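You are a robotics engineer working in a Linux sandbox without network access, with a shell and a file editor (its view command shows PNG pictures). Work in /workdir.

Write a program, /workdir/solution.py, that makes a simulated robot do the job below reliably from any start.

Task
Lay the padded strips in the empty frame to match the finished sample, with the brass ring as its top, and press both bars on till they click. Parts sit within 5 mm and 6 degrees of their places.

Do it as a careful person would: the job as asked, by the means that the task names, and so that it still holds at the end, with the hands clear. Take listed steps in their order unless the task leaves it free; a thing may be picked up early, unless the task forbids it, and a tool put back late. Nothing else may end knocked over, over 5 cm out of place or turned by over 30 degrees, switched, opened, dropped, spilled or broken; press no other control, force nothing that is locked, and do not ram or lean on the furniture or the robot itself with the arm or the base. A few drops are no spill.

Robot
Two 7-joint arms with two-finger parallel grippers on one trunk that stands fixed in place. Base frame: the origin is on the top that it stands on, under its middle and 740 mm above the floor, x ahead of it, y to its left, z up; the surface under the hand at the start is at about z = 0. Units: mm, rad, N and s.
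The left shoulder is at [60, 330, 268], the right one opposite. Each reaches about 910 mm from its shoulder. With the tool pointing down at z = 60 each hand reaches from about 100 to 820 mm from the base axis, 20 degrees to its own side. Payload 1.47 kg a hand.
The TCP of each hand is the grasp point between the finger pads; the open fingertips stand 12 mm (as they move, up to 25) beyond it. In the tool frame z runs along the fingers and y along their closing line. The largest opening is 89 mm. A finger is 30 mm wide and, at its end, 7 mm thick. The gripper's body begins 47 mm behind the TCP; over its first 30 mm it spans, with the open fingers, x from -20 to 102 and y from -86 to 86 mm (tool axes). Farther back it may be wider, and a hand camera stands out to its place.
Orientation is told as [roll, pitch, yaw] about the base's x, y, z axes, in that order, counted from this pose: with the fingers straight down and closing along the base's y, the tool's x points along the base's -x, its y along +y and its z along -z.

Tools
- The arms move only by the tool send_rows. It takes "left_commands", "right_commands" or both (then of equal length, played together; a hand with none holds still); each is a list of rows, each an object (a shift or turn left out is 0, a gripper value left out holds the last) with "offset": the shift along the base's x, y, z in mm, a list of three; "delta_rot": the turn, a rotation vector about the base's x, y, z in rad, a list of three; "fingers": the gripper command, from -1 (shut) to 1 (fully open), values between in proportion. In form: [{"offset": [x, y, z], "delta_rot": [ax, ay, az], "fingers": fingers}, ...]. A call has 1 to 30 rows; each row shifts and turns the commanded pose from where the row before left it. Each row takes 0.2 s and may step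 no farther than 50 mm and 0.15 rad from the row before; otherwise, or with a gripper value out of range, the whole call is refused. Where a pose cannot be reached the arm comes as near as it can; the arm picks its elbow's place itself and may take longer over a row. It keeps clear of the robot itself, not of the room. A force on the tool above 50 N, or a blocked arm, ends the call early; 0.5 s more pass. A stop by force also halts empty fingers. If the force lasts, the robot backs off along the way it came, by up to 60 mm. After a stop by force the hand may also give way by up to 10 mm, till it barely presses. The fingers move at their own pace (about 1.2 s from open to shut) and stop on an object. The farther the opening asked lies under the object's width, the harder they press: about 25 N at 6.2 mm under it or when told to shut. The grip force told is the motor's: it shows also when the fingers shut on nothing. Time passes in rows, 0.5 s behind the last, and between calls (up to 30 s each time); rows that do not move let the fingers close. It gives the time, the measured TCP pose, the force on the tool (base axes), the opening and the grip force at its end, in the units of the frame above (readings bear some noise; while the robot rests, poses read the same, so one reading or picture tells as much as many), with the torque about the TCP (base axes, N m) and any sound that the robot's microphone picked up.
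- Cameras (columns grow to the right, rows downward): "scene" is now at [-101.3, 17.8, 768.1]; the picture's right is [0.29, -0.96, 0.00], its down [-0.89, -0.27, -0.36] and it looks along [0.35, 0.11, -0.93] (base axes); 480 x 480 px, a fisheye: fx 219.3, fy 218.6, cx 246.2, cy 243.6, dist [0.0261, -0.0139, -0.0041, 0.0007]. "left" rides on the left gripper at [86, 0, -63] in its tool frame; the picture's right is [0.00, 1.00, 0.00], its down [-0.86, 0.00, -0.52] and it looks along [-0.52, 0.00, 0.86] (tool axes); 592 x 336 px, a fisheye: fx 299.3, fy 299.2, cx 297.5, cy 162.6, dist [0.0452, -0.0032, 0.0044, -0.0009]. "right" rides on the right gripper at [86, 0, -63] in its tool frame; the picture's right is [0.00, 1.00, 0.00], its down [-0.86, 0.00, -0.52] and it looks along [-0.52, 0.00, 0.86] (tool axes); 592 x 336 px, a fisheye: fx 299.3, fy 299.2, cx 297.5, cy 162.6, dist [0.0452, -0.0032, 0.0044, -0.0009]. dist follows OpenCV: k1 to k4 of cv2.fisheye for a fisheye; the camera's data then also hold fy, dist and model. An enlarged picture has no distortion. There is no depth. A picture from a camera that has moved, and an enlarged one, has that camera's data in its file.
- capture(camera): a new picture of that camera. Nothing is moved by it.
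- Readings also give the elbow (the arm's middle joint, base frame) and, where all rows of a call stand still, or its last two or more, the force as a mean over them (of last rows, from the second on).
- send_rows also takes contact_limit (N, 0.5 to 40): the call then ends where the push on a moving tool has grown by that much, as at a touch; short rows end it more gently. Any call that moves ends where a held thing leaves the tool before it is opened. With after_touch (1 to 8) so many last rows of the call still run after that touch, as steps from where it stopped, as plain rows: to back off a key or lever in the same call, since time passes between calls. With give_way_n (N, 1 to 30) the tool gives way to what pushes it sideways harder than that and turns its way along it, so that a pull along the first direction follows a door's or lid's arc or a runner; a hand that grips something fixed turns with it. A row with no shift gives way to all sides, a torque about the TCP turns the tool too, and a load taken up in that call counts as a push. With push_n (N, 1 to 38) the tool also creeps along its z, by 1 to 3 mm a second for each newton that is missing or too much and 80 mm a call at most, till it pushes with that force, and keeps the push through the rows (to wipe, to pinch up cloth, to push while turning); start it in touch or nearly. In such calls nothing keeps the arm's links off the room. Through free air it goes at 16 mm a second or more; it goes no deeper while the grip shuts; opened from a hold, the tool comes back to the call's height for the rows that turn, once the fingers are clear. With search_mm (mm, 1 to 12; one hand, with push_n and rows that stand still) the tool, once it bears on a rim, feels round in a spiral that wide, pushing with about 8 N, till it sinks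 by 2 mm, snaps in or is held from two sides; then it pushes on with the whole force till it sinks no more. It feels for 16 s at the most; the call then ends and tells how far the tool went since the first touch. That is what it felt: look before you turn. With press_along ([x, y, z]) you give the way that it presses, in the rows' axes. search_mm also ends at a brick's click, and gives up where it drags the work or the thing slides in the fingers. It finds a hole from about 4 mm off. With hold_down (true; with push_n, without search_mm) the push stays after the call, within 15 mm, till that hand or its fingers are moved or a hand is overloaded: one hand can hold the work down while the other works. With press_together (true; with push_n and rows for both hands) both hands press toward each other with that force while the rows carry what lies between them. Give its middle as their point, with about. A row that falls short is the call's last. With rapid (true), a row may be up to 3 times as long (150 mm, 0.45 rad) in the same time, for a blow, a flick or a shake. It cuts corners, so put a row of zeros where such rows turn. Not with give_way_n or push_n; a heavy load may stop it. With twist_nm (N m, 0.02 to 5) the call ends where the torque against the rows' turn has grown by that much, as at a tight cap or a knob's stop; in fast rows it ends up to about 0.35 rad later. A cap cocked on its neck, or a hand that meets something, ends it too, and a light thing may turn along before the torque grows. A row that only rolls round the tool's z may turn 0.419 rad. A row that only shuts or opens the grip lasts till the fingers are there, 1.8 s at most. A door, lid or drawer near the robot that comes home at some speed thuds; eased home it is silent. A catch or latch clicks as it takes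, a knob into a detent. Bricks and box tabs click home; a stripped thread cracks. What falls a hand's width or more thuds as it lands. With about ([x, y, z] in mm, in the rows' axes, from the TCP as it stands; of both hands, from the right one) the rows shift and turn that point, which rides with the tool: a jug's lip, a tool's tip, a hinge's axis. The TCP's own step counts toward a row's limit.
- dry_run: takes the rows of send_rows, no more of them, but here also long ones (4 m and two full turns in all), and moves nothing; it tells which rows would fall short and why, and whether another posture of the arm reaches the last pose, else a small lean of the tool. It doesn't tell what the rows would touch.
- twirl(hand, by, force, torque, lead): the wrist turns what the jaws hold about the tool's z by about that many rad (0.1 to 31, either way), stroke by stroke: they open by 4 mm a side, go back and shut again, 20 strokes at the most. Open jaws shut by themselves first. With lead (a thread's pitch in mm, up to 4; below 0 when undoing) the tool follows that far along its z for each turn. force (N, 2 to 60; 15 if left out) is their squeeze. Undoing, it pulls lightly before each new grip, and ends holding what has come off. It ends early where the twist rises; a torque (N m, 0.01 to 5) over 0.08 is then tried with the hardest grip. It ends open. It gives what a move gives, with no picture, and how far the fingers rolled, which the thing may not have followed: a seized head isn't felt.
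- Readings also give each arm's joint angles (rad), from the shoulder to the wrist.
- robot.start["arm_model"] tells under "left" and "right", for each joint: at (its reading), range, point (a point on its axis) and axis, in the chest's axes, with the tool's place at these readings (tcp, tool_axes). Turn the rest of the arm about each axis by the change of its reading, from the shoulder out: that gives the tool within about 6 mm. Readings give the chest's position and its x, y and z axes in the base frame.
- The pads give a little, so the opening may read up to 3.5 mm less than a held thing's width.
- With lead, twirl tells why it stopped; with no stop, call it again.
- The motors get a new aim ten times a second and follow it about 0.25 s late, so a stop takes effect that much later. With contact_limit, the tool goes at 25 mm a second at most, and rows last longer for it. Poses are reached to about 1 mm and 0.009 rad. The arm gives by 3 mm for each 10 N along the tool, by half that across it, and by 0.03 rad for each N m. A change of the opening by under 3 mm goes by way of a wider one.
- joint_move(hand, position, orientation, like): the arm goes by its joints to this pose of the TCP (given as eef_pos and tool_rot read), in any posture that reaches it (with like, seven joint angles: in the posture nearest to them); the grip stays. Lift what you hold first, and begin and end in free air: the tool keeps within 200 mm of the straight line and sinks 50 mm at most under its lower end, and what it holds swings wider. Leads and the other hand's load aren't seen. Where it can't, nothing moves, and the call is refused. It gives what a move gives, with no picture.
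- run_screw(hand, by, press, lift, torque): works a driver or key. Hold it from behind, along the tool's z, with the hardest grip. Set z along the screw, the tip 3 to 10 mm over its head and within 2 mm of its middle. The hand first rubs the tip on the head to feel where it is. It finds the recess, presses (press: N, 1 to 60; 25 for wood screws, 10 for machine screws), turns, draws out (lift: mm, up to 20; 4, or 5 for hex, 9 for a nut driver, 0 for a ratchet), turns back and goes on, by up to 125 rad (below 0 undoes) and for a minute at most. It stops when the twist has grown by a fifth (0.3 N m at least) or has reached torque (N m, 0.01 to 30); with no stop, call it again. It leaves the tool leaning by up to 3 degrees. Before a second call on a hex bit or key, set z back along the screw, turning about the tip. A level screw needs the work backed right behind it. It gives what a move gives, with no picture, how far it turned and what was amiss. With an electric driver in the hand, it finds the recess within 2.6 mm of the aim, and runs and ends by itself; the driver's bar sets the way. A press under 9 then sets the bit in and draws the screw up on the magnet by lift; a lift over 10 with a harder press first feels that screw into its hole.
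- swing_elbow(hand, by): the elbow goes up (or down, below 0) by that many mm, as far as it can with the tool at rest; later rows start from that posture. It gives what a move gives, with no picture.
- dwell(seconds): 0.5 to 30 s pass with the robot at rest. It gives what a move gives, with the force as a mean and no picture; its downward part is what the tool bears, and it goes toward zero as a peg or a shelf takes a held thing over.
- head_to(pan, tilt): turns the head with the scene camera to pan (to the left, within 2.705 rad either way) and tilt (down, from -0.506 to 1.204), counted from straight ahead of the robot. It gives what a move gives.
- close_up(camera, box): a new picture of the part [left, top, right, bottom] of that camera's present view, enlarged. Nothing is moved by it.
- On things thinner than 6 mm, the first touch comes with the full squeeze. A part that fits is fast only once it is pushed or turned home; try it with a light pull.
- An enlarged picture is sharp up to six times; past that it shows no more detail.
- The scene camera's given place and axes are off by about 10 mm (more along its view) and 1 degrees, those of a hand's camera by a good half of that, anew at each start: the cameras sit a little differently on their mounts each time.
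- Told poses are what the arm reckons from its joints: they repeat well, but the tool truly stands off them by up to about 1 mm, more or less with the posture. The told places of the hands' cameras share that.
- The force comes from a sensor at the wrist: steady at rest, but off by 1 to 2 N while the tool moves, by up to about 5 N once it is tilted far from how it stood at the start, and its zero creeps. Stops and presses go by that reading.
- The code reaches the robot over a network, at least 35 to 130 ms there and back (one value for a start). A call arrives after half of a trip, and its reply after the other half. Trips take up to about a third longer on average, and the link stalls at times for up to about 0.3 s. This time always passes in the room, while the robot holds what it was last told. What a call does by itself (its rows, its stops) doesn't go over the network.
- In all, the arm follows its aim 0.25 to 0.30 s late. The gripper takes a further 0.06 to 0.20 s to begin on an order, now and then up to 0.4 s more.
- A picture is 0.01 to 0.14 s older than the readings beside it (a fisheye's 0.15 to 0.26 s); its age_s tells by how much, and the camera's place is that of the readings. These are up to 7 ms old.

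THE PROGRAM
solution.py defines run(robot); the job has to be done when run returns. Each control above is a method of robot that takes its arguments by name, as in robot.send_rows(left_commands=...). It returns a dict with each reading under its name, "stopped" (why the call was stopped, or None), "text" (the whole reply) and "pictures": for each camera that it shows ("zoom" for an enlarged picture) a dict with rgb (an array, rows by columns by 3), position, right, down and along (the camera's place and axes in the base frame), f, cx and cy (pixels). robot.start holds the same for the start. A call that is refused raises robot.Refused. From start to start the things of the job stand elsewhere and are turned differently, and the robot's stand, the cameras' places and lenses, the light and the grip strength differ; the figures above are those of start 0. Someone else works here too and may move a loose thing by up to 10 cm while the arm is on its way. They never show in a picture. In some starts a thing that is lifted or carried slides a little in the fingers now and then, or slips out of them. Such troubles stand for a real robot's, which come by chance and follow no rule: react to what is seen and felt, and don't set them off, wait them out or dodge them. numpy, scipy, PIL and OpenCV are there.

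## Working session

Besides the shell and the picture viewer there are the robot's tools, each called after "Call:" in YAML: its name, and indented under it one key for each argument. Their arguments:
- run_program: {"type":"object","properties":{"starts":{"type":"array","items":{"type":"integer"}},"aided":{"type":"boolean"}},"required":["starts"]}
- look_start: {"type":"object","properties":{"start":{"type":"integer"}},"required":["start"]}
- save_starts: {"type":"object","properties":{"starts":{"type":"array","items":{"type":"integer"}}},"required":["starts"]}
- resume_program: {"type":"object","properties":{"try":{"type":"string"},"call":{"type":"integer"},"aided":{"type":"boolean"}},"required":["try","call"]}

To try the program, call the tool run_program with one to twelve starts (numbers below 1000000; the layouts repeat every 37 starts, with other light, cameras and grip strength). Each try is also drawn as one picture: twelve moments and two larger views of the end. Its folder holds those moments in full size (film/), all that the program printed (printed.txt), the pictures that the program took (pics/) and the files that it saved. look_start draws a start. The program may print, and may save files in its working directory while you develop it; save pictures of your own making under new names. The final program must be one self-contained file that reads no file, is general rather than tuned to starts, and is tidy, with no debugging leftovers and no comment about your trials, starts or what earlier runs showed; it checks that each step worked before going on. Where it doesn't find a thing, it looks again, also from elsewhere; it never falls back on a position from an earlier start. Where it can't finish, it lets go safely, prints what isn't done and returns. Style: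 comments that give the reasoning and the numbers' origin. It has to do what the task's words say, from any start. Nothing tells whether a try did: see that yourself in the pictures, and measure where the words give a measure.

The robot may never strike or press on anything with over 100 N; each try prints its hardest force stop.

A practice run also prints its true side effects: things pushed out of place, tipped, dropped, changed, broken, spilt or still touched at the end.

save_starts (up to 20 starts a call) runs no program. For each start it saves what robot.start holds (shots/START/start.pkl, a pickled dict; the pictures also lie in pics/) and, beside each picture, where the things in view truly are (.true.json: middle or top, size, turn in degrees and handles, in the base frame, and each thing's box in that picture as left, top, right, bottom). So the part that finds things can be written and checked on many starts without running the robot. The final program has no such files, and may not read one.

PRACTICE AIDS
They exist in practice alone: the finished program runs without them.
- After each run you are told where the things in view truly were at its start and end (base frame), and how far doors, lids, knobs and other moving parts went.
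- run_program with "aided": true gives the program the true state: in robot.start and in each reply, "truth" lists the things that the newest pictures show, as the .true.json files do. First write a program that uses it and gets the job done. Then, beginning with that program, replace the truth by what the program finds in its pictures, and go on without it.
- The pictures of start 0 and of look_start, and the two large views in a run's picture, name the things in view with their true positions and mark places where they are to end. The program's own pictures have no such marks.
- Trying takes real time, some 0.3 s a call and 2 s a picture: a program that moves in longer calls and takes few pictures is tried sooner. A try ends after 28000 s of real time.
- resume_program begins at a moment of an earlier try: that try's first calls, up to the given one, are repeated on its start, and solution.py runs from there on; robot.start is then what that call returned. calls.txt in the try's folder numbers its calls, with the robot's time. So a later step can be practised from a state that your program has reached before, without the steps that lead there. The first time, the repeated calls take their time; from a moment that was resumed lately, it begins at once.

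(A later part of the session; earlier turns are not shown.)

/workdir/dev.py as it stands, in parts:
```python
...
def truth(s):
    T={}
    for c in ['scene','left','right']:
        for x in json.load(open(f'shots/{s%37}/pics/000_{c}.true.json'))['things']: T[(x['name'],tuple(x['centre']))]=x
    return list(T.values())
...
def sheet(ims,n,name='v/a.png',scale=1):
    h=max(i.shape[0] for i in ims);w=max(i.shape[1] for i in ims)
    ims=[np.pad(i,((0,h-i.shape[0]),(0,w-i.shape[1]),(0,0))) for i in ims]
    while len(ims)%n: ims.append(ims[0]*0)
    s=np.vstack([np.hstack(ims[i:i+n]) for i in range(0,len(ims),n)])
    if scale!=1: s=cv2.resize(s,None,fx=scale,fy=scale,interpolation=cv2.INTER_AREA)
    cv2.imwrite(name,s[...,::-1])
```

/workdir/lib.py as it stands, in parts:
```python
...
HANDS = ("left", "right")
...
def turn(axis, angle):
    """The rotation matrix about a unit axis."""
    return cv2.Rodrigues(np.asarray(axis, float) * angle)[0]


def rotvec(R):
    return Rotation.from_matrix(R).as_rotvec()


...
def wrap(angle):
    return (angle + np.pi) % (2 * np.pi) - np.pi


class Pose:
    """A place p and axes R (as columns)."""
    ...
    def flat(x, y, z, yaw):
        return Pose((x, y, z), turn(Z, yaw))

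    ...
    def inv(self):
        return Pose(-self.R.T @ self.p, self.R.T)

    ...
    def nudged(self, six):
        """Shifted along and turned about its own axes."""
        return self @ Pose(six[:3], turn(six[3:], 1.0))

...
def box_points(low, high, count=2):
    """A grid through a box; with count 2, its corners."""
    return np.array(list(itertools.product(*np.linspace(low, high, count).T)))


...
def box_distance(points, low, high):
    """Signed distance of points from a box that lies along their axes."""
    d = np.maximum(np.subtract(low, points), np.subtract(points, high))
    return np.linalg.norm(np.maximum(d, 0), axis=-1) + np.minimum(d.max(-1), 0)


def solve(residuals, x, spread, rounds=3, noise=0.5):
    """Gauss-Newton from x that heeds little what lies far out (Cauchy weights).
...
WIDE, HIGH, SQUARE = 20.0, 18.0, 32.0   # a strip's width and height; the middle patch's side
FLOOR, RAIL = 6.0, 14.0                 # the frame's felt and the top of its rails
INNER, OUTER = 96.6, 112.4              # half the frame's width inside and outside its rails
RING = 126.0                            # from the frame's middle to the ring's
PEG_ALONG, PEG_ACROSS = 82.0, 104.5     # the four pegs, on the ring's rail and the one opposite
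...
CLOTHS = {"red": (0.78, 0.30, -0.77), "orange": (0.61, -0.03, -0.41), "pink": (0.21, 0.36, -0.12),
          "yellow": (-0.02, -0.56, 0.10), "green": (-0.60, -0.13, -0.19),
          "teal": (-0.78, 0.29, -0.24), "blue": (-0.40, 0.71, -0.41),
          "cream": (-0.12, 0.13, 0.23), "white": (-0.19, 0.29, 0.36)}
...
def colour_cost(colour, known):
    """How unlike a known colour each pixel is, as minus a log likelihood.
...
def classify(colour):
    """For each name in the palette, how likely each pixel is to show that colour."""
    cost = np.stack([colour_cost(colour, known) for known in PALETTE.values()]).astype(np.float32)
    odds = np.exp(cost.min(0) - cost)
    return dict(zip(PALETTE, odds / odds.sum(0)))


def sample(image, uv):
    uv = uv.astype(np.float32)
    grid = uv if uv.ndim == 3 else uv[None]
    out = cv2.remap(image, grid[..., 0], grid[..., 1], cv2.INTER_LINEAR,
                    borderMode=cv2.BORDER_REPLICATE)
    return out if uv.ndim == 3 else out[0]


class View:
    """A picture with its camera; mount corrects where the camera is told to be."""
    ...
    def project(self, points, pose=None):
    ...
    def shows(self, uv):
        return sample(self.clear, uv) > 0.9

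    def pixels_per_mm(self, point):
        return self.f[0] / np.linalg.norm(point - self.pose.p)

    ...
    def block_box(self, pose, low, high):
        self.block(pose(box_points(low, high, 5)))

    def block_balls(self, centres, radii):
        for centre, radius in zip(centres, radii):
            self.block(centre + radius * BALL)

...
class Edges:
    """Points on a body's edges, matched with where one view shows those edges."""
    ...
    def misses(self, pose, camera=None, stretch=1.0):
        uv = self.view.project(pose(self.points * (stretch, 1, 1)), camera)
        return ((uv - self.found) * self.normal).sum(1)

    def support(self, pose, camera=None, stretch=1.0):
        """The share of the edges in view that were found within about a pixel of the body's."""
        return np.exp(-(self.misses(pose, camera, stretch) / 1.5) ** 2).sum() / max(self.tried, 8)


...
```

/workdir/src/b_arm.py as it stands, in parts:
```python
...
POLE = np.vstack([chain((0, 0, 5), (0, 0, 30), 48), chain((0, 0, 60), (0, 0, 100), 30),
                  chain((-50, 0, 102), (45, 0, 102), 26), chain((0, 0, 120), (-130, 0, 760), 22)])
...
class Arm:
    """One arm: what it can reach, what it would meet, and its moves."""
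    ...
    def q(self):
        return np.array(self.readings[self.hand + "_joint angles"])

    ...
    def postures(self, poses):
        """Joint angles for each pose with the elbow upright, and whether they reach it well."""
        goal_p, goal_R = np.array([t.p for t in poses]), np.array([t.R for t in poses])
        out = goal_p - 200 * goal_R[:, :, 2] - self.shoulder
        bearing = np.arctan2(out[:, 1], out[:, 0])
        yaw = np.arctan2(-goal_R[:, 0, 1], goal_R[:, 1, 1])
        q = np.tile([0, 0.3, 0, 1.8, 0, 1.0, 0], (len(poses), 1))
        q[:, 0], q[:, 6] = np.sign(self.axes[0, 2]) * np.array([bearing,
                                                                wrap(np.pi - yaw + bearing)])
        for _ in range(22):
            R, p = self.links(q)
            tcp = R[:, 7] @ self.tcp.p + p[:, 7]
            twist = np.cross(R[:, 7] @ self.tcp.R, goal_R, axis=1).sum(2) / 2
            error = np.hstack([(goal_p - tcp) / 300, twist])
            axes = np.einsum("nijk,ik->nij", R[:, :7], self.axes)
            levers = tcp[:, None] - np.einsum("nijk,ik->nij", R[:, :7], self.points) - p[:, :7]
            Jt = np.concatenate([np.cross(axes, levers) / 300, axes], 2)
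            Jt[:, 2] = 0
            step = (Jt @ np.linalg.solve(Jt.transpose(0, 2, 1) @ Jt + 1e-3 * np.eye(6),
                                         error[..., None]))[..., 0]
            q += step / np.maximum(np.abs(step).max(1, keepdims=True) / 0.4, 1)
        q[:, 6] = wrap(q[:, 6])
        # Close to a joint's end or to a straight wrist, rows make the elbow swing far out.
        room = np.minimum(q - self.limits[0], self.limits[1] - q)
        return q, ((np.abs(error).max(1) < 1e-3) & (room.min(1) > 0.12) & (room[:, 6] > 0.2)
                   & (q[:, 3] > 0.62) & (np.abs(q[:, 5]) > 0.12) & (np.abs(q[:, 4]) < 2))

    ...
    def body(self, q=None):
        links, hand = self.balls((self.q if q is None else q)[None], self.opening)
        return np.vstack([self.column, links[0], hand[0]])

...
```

View /workdir/v/a.png

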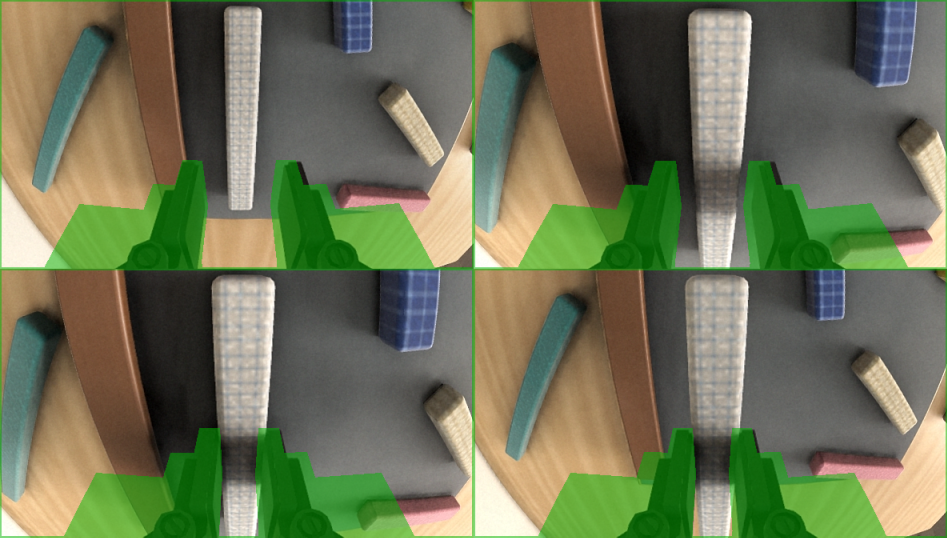

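```bash
cd /workdir; python3 - <<'E'
s=open('/workdir/src/b_arm.py').read()
s=s.replace("""        # Close to a joint's end or to a straight wrist, rows make the elbow swing far out.""","""        # Close to a joint's end or with a straight arm, rows make the elbow swing far out.""")
s=s.replace(" & (np.abs(q[:, 5]) > 0.12)","")
open('/workdir/src/b_arm.py','w').write(s)
E
cat > src/d_chart.py <<'E'


@dataclass
class Blob:
    """A patch of one colour on a chart, taken as a rectangle."""
    pose: Pose
    length: float
    cut: bool     # it runs into ground that wasn't seen, so it may be longer
    view: View


class Chart:
    """Views laid flat at the height of the parts' tops and classed by colour."""

    CELL, HEIGHT = 2.5, 16.0

    def __init__(self, views, low, high):
        xs, ys = (np.arange(a, b, self.CELL) for a, b in zip(low, high))
        self.points = np.stack([*np.meshgrid(xs, ys, indexing="ij"),
                                np.full((len(xs), len(ys)), self.HEIGHT)], -1)
        self.views, self.source = views, np.zeros(self.points.shape[:2], int)
        colour, best = np.zeros(self.points.shape, np.float32), np.full(self.source.shape, np.inf)
        for i, view in enumerate(views):
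            uv = view.project(self.points)
            off_middle = np.linalg.norm(uv / view.clear.shape[::-1] - 0.5, axis=-1)
            take = view.shows(uv) & (off_middle < best)
            colour[take], best[take] = sample(view.colour, uv)[take], off_middle[take]
            self.source[take] = i
        self.seen = best < np.inf
        # Shadows are taken out by the brightness of the wood within about 50 mm.
        wood = (classify(colour)["wood"] > 0.9) * self.seen.astype(np.float32)
        colour[..., 2] -= (cv2.GaussianBlur(wood * colour[..., 2], (0, 0), 20)
                           / (cv2.GaussianBlur(wood, (0, 0), 20) + 0.02))
        self.like = {name: like * self.seen for name, like in classify(colour).items()}
        # Pale cloth differs from felt and walls only in being a narrow, brighter thing.
        light = np.where(self.seen, colour[..., 2], 1).astype(np.float32)
        brighter = cv2.morphologyEx(light, cv2.MORPH_TOPHAT, self.disc(20)) > 0.1
        self.like["white"] *= brighter
        self.like["cream"] *= brighter

    def disc(self, radius):
        return cv2.getStructuringElement(cv2.MORPH_ELLIPSE, (2 * int(radius / self.CELL) + 1,) * 2)

    def within(self, pose, half, margin=0.0):
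        return box_distance(pose.inv()(self.points)[..., :2], -half[:2], half[:2]) < margin

    def blobs(self, colour, allowed):
        """The patches of that colour in the allowed cells that are large enough for a part."""
        mask = ((self.like[colour] > 0.4) & allowed).astype(np.uint8)
        mask = cv2.morphologyEx(mask, cv2.MORPH_CLOSE, np.ones((2, 2)))
        mask = cv2.morphologyEx(mask, cv2.MORPH_OPEN, self.disc(3))
        count, label = cv2.connectedComponents(mask)
        rim = cv2.dilate((~self.seen).astype(np.uint8), self.disc(6)) > 0
        found = []
        for cells in (np.argwhere(label == i) for i in range(1, count)):
            while len(cells) * self.CELL ** 2 > 300:
                xy = self.points[tuple(cells.T)][:, :2].astype(np.float32)
                own = np.ones(len(xy), bool)
                if min(cv2.minAreaRect(xy)[1]) > 48:
                    own = self.fullest_band(xy)
                (x, y), (a, b), angle = cv2.minAreaRect(xy[own])
                pose = Pose.flat(x, y, self.HEIGHT, np.radians(angle + 90 * (b > a)))
                view = self.views[np.bincount(self.source[tuple(cells[own].T)]).argmax()]
                # Seen at a slant, a part's end face adds to its length.
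                sight = pose.inv()(view.pose.p)
                length = max(a, b) - 0.6 * HIGH * abs(sight[0] / sight[2])
                if own.sum() * self.CELL ** 2 > 300:
                    found.append(Blob(pose, length, rim[tuple(cells[own].T)].sum() > 5, view))
                cells = cells[~own]
        return found

    @staticmethod
    def fullest_band(xy):
        """Of parts that touch, the longest: the points in the fullest straight band of 30 mm."""
        bands = []
        for angle in np.arange(0, np.pi, 0.05):
            across = xy @ (np.cos(angle), np.sin(angle))
            middles = np.arange(across.min(), across.max(), 4)
            bands.append(max(np.abs(across - middles[:, None]) < 15, key=np.sum))
        return max(bands, key=np.sum)

    def find_frame(self):
        """The brown square with the brass ring outside one side; its y points to the ring."""
        brown = self.like["brown"] - 0.3 * self.seen.astype(np.float32)
        grid = np.arange(-130, 130.1, self.CELL)
        grid = np.stack([*np.meshgrid(grid, grid, indexing="ij"), np.zeros((len(grid),) * 2)], -1)
        best = (0.35, None)
        for yaw in np.arange(0, np.pi / 2, 0.045):
            out = np.abs(np.abs(grid @ turn(Z, yaw)).max(-1) - (INNER + OUTER) / 2)
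            kernel = (out < 7) / (out < 7).sum() - 0.5 * ((out > 12) & (out < 20)) / (out < 8).sum()
            match = cv2.filter2D(brown, -1, kernel, borderType=cv2.BORDER_CONSTANT)
            if match.max() > best[0]:
                best = (match.max(), Pose.flat(*self.points.reshape(-1, 3)[match.argmax(), :2], 0, yaw))
        if best[1] is None:
            return None
        turns = [best[1] @ Pose.flat(0, 0, 0, k * np.pi / 2) for k in range(4)]
        brass = [self.like["yellow"][self.within(t @ Pose(Y * RING), np.array([16, 16]))].sum()
                 for t in turns]
        return turns[np.argmax(brass)], max(brass) > 2 * sorted(brass)[-2] + 8

    def find_walls(self, frame):
        """Whatever borders the table behind and at its sides, as three boxes."""
        wood = cv2.morphologyEx((self.like["wood"] > 0.5).astype(np.uint8), cv2.MORPH_OPEN,
                                self.disc(6))
        label = cv2.connectedComponents(cv2.dilate(wood, self.disc(12)))[1]
        beside = (wood > 0) & self.within(frame, np.array([OUTER, OUTER]), 200)
        # Nearer the robot a wooden floor shows beside the table, so only its far half counts.
        top = (wood > 0) & (label == np.bincount(label[beside]).argmax()) & (self.points[..., 0] > 480)
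        xy = self.points[top][:, :2].astype(np.float32)
        yaw = (np.radians(cv2.minAreaRect(xy)[2]) + np.pi / 4) % (np.pi / 2) - np.pi / 4
        table = Pose.flat(0, 0, 0, yaw)
        x, y = (xy @ table.R[:2, :2]).T
        far, right, left = np.percentile(x, 99), *np.percentile(y, (0.3, 99.7))
        return [(table, (far, -3e3, -1e3), (3e3, 3e3, 3e3)),
                (table, (-3e3, -3e3, -1e3), (3e3, right, 3e3)),
                (table, (250, left, -1e3), (3e3, 3e3, 3e3))]


def frame_edges(view, frame, reach, covered=()):
    """Matches the rails' upper edges that stand out against what lies beyond them.

    Their lower edges are left out, as shadows blur those; so are the sides that a bar covers.
    """
    # Brown is redder than the line on which wood, felt and trays lie, and darker than wood.
    redness = view.colour[..., 0] + 0.65 * view.colour[..., 1]
    odds = np.clip((redness - 0.06) / 0.018 - 3 * (view.colour[..., 2] + 0.25), -30, 30)
    like = ((redness < 0.33) / (1 + np.exp(-odds))).astype(np.float32)
    eye, rows = frame.inv()(view.pose.p), []
    for out in (X, -X, Y, -Y):
        along = np.cross(Z, out)
        for t in np.arange(-88, 89, 4):
            by_peg_or_ring = out[1] and (abs(abs(t) - PEG_ALONG) < 7 or abs(t) < 19)
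            if by_peg_or_ring or out[1] in covered:
                continue
            if eye @ out < OUTER:
                rows.append((OUTER * out + t * along + RAIL * Z, along, -out))
            if eye @ out > INNER:
                rows.append((INNER * out + t * along + RAIL * Z, along, out))
    return Edges(view, like, frame, *np.array(rows).transpose(1, 0, 2),
                 max(2.0, reach * view.pixels_per_mm(frame.p)))


def slid(frame, by):
    return frame @ Pose.flat(by[0], by[1], 0, by[2])


def fit_frame(view, guess, covered=()):
    """The frame's pose from one view, or None unless rails that run both ways bear it out."""
    x = np.zeros(3)
    for reach in (7, 3, 1.5):
        match = frame_edges(view, slid(guess, x), reach, covered)
        if len(match.points) < 25:
            return None
        x = solve(lambda y: match.misses(slid(guess, y)), x, (4, 4, 0.04))
    close = match.points[np.abs(match.misses(slid(guess, x))) < 1.2]
    on_sides = np.abs(close[:, 0]) > 90
    if min(on_sides.sum(), (~on_sides).sum()) < 12 or len(close) < 0.4 * match.tried:
        return None
    return slid(guess, x)


def fit_mount(views, guess):
    """A hand camera's true place and the frame's pose, from views of the frame from all round.

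    An error in the mount turns with the hand while the frame stays, which tells the two apart.
    Gives None unless all views agree, as they won't if the frame was moved between them.
    """
    x = np.zeros(9)
    for reach in (12, 8, 5, 2.5, 1.5):
        for view in views:
            view.pose = view.told.nudged(x[:6])
        matches = [frame_edges(view, slid(guess, x[6:]), reach) for view in views]
        if min(len(m.points) for m in matches) < 15:
            return None
        x = solve(lambda y: np.concatenate([m.misses(slid(guess, y[6:]), m.view.told.nudged(y[:6]))
                                            for m in matches]),
                  x, (8, 8, 8, 0.02, 0.02, 0.02, 20, 20, 0.1), rounds=4, noise=0.3)
    frame = slid(guess, x[6:])
    agree = min(m.support(frame, m.view.told.nudged(x[:6])) for m in matches) > 0.5
    return (x[:6], frame) if agree else None


# ---------------------------------------------------------------------------- the sample

def cabin():
    """The log cabin's 17 places as (round, x, y, length, runs along x), in laying order.

    Each round is an L of a short and a long strip; they go round the middle on alternate
    corners. The order works from the corner at (+x, -y) to the opposite one, so that each
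    piece can be slid toward +x and -y against others or the rails.
    """
    inward, outward = [], []
    for k in range(4):
        side, off = SQUARE + 2 * WIDE * k, (SQUARE + WIDE) / 2 + WIDE * k
        inward = [(2 * k + 1, WIDE / 2, -off, side + WIDE, True),
                  (2 * k + 1, off, 0, side, False)] + inward
        outward += [(2 * k + 2, -off, -WIDE / 2, side + WIDE, False),
                    (2 * k + 2, 0, off, side + 2 * WIDE, True)]
    return inward + [(0, 0, 0, SQUARE, True)] + outward


# The eight ways in which that pattern can lie in a square: turned and mirrored.
LAYS = [turn(Z, k * np.pi / 2).round() @ mirror
        for mirror in (np.eye(3), np.array([[0, -1, 0], [-1, 0, 0], [0, 0, 1]])) for k in range(4)]


def find_sample(view):
    """The pixel around which the most cloth colours lie close together."""
    like = classify(view.colour)
    size = int(130 * view.f[0] / 950)
    strong = [c for c in CLOTHS if c not in ("white", "cream")]
    spread = sum(np.sqrt(cv2.blur(((like[c] > 0.6) * view.clear).astype(np.float32), (size, size))
                         .clip(0, 0.1)) for c in strong)
    spread = cv2.GaussianBlur(spread, (0, 0), size / 4)
    return np.array(np.unravel_index(spread.argmax(), spread.shape)[::-1], float)


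def read_sample(view):
    """From an enlarged picture: the sample's pose, how its pattern lies, each round's colour."""
    points, rounds = [], []
    for n, x, y, length, along_x in cabin():
        for t, s in itertools.product(np.arange(5, length - 4, 11) - length / 2, (-6, 0, 6)):
            points.append((x + t, y + s, 0) if along_x else (x + s, y + t, 0))
            rounds.append(n)
    # The bars hide the outer half of the outermost strips.
    keep = np.abs(points).max(1) < 85
    points, rounds = np.array(points)[keep], np.array(rounds)[keep]
    members = np.eye(9)[rounds].T / np.bincount(rounds)[:, None]
    smooth = cv2.GaussianBlur(view.colour * np.float32([1, 1, 0.5]), (0, 0), 2)
    # It leans back on its easel and faces the robot, its middle about 135 mm up.
    ray = view.pose.R @ (*(find_sample(view) - view.centre) / view.f, 1)
    start = Pose(view.pose.p + ray * (135 - view.pose.p[2]) / ray[2],
                 turn(Y, 0.45) @ np.array([-Y, Z, -X]).T)
    steps = np.array([10, 10, 40, 0.1, 0.1, 0.03])

    def unevenness(x, lay):
        colours = sample(smooth, view.project(start.nudged(x * steps)(points @ lay.T)))
        return (members @ (colours - (members @ colours)[rounds]) ** 2).sum() + 1e-3 * x[2:] @ x[2:]

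    # A pattern and its mirror image have the same colours, so four lays are tried here.
    tries = [(np.array([a, b, 0, 0, 0, 0]), k) for k in range(4)
             for a, b in itertools.product(np.arange(-3.5, 3.6, 0.7), repeat=2)]
    x, k = min(tries, key=lambda t: unevenness(t[0], LAYS[t[1]]))
    best = minimize(unevenness, x, (LAYS[k],), "Powell", options={"xtol": 0.02, "ftol": 1e-3})
    pose = start.nudged(best.x * steps)
    colours = members @ sample(view.colour, view.project(pose(points @ LAYS[k].T)))
    # Leaning toward the light, the sample is brighter or darker than the table as a whole.
    colours[:, 2] += np.mean([c[2] for c in CLOTHS.values()]) - colours[:, 2].mean()
    cost = np.array([colour_cost(colours, known) for known in CLOTHS.values()]).T
    names = [list(CLOTHS)[i] for i in linear_sum_assignment(cost)[1]]

    def seam_darkness(lay):
        """Where each round's two strips would meet, how much darker it is than just beside."""
        dark = []
        for n, x, y, length, along_x in cabin():
            if 0 < n < 8 and not along_x:
                end = y + length / 2 * (1 if n % 2 == 0 else -1)
                grid = box_points((x - 5, end - 5, 0), (x + 5, end + 5, 0), 11)[::11]
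                light = sample(view.colour, view.project(pose(grid @ lay.T)))[:, 2]
                light = light.reshape(11, 11).mean(0)
                dark.append(np.median(light) - light.min())
        return np.median(dark)

    lay = max((LAYS[k], LAYS[k + 4]), key=seam_darkness)
    print("sample", best.fun, best.x.round(2), [round(seam_darkness(l), 3) for l in (LAYS[k], LAYS[k + 4])])
    return (pose, lay, names) if best.fun < 0.5 else None
E
cat src/[a-y]_*.py > lib.py
cat > t_chart.py <<'E'
from lib import *
from dev import *
import time,sys
class Rb: pass
ims=[]
SHOW={'red':(255,0,0),'orange':(255,130,0),'pink':(255,150,200),'yellow':(255,255,0),'green':(0,200,0),'teal':(0,200,200),'blue':(60,60,255),'cream':(255,230,170),'white':(255,255,255),'brown':(130,60,20),'wood':(110,100,70),'tray':(70,70,70)}
def render(ch):
    im=sum(ch.like[k][...,None]*np.array(c) for k,c in SHOW.items()); return im.clip(0,255).astype(np.uint8)
for s in range(12):
    rb=Rb(); rb.start=pickle.load(open(f'shots/{s}/start.pkl','rb')); rd=dict(rb.start)
    L=pickle.load(open(f'runs/011_start{s}/log.pkl','rb')); rd.update(L[1])
    A=[Arm(rb,h,rd,[]) for h in HANDS]
    t0=time.time()
    V=[View(r['pictures']['zoom']) for r in L[3:6]]
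    sv=View(L[6]['pictures']['zoom']); res=read_sample(sv)
    pose,lay,names=res
    print(s,pose.p.round(),rotvec(pose.R.T@np.array([-Y,Z,-X]).T).round(2),lay[:2,:2].ravel(),[n[:2] for n in names],find_sample(View(L[2]['pictures']['scene'])),round(time.time()-t0,1))
    for v in V:
        b=np.vstack([a.body() for a in A]+[POLE]); v.block_balls(b[:,:3],b[:,3]+10)
        v.block_box(pose,(-135,-150,-60),(135,150,25))
    ch=Chart(V,(-40,-1020),(820,1020))
    fr,sure=ch.find_frame(); W=ch.find_walls(fr)
    t=[t for t in truth(s) if 'frame' in t['name']][0]; a=np.radians(t['yaw']); c=np.array(t['centre'])-turn(Z,a)@[0,15.5,0]
    print('  frame',(fr.p-c)[:2].round(),round(wrap(fr.yaw-a),3),sure,'walls',round(W[0][0].yaw,3),round(W[0][1][0]),round(W[1][2][1]-c[1]),round(W[2][1][1]-c[1]),round(time.time()-t0,1))
    allowed=~ch.within(fr,np.array([OUTER,OUTER]),8)&~ch.within(fr@Pose(Y*RING),np.array([18,18]),4)
    for p,lo,hi in W: allowed&=box_distance(p.inv()(ch.points),lo,hi)>10
    im=render(ch); im[~allowed]//=2
    out=[]
    for col in list(CLOTHS)+['brown']:
        B=ch.blobs(col,allowed); out.append(col[:2]+':'+','.join('%d%s'%(b.length,'c'*int(b.cut)) for b in sorted(B,key=lambda b:b.length)))
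    print('  ',' '.join(out),round(time.time()-t0,1))
    ims.append(im[::-1,::-1])
sheet(ims[:8],2)
E
python3 t_chart.py
```

```text
sample 0.022851791373396022 [ 2.4   0.08  0.03 -0.52 -0.15 -0.66] [np.float32(0.451), np.float32(0.016)]
0 [611. 252. 136.] [0.5  0.02 0.02] [1. 0. 0. 1.] ['re', 'ye', 'gr', 'cr', 'or', 'pi', 'bl', 'wh', 'te'] [183. 161.] 0.3
  frame [0. 5.] 0.017 True walls -0.017 735 -699 698 1.0
   re:32 or:93,116 pi:47,58c,143 ye:29,55 gr:51,69 te:139c,187 bl:135,159 cr:78,92c wh:152 br:30,37,75c,218,223,232,244 1.2
sample 0.02401918837075487 [ 2.14  0.05 -0.01  0.2  -0.38  0.15] [np.float32(0.54), np.float32(0.015)]
1 [590. 211. 135.] [ 0.43  0.04 -0.01] [1. 0. 0. 1.] ['re', 'ye', 'gr', 'cr', 'or', 'pi', 'bl', 'wh', 'te'] [192. 165.] 0.2
  frame [12. -5.] 0.0 True walls 0.0 740 -702 650 0.9
   re:26 or:93,112 pi:111,123 ye:32,51 gr:51,66 te:120,174 bl:144 cr:67,71,94,115 wh:72,140,159 br:35,38,41,81,226,229 1.0
sample 0.056513613770695185 [ 1.7  -1.46 -0.07  0.18  0.34 -0.43] [np.float32(0.431), np.float32(0.009)]
2 [ 592. -139.  121.] [ 0.43 -0.03  0.02] [1. 0. 0. 1.] ['re', 'ye', 'gr', 'cr', 'or', 'pi', 'bl', 'wh', 'te'] [275. 162.] 0.2
  frame [-24.  10.] 0.0 True walls 0.0 692 -662 688 0.8
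   re:28 or:47,107 pi:109,133 ye:31,50 gr:45,73 te:106,192 bl:127 cr:26,86 wh:16c,147,167 br:33c,34,34,72,86,117,214,214,224,233 1.0
sample 0.01905303735982829 [ 1.25 -1.07 -0.62 -0.34  0.26  0.57] [np.float32(0.48), np.float32(0.013)]
3 [594. 233. 115.] [ 0.48 -0.03 -0.01] [1. 0. 0. 1.] ['re', 'ye', 'gr', 'cr', 'or', 'pi', 'bl', 'wh', 'te'] [188. 168.] 0.2
  frame [-8. -0.] 0.029 True walls 0.0 718 -720 622 0.8
   re: or:91,108 pi:125 ye:31,49 gr:48,75 te:170 bl:129,152 cr:63,93 wh:144,154c br:219,228c 1.0
sample 0.025849458507517895 [ 1.97 -0.36  0.03 -0.49 -0.77 -1.44] [np.float32(0.532), np.float32(0.02)]
4 [607. 240. 132.] [0.5  0.09 0.03] [1. 0. 0. 1.] ['re', 'ye', 'gr', 'cr', 'or', 'pi', 'bl', 'wh', 'te'] [186. 163.] 0.2
  frame [-6.  7.] -0.006 True walls 0.0 720 -713 167 0.8
   re: or:108 pi:27c,129 ye:52 gr:49,77 te:167 bl:155 cr:69 wh: br:51c,54,76,105,229 0.9
sample 0.014840901256233116 [ 2.36  0.33 -0.05 -0.27  0.06  0.45] [np.float32(0.466), np.float32(0.016)]
5 [631. 226. 137.] [ 0.48 -0.01 -0.01] [1. 0. 0. 1.] ['re', 'ye', 'gr', 'cr', 'or', 'pi', 'bl', 'wh', 'te'] [190. 157.] 0.2
  frame [16. -9.] 0.028 True walls 0.0 762 -726 659 0.8
   re:25c or:116 pi:114,132 ye:29c,54 gr:48,64c te:176 bl:129,157 cr:71,92,189 wh:144,161 br:83,182,230,232 1.0
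sample 0.012727882795356213 [ 2.26 -0.63 -0.02 -0.26  0.45  0.71] [np.float32(0.464), np.float32(0.012)]
6 [ 613. -175.  129.] [ 0.48 -0.05 -0.01] [1. 0. 0. 1.] ['re', 'ye', 'gr', 'cr', 'or', 'pi', 'bl', 'wh', 'te'] [281. 161.] 0.2
  frame [-2.  8.] 0.0 True walls 0.0 738 -695 670 0.8
   re:30 or:90 pi:36,109,135 ye:29,52c gr:48,79 te:191 bl:134,143 cr:73,91 wh:151,170 br:44,60,216,219,228,230 1.0
sample 0.021097669052037037 [ 2.94 -2.07 -0.81 -0.27  0.15  0.07] [np.float32(0.404), np.float32(0.017)]
7 [ 620. -287.  102.] [ 0.48 -0.02  0.  ] [1. 0. 0. 1.] ['re', 'ye', 'gr', 'cr', 'or', 'pi', 'bl', 'wh', 'te'] [306. 165.] 0.2
  frame [-1.  6.] -0.035 True walls 0.0 720 -651 661 0.8
   re:30 or:85 pi:45,110 ye:32,50 gr:56,64 te:170,179 bl:42c,131 cr:57,76,89 wh:138,166 br:74,169,207,210,215,217 1.1
sample 0.014127177702387143 [ 2.14 -0.29  0.07 -0.16 -0.11  0.14] [np.float32(0.39), np.float32(0.019)]
8 [624. 152. 134.] [ 0.47  0.01 -0.01] [1. 0. 0. 1.] ['re', 'ye', 'gr', 'cr', 'or', 'pi', 'bl', 'wh', 'te'] [206. 158.] 0.2
  frame [6. 1.] -0.017 True walls 0.0 745 -719 656 0.8
   re:24 or:93,109 pi:39c,59c,116 ye:29,54 gr:69 te:169,189c bl:129,158 cr:67,74,87,119 wh:149,167 br:35c,113,118,149,219,221c,235 1.0
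sample 0.012638801371181747 [ 2.54 -0.56 -0.17 -0.53 -0.3  -0.3 ] [np.float32(0.458), np.float32(0.017)]
9 [ 621. -172.  127.] [0.5  0.03 0.  ] [1. 0. 0. 1.] ['re', 'ye', 'gr', 'cr', 'or', 'pi', 'bl', 'wh', 'te'] [282. 159.] 0.2
  frame [ 6. 12.] 0.029 True walls 0.0 738 -680 692 0.8
   re:27 or:92,114 pi:86c,121 ye:32 gr:48,75 te:173,197 bl:134 cr:70c,89,229 wh:152,175 br:77,214,240 1.0
sample 0.013329078537530773 [ 2.45 -0.67 -0.06 -0.12  0.44  0.65] [np.float32(0.417), np.float32(0.021)]
10 [ 624. -176.  128.] [ 0.46 -0.05 -0.01] [1. 0. 0. 1.] ['re', 'ye', 'gr', 'cr', 'or', 'pi', 'bl', 'wh', 'te'] [282. 159.] 0.2
  frame [ 2. -4.] 0.01 True walls 0.0 735 -712 653 0.9
   re:27 or:91,114 pi:107,133 ye:29 gr:45,64 te:176c,191 bl:132,146 cr:84 wh:150,170 br:39,209,214,229,230 1.1
sample 0.011917453316217309 [ 2.39  0.13  0.03 -0.22  0.24  0.15] [np.float32(0.456), np.float32(0.014)]
11 [583. 159. 137.] [ 0.47 -0.02  0.  ] [1. 0. 0. 1.] ['re', 'ye', 'gr', 'cr', 'or', 'pi', 'bl', 'wh', 'te'] [204. 164.] 0.2
  frame [-18.  12.] 0.0 True walls 0.0 718 -688 692 0.8
   re:28 or:92,106 pi:139 ye:32,52 gr:49,66 te:82c,176 bl:132,143 cr:74,96,149 wh:142,168 br:35,89,227,234 1.0
```

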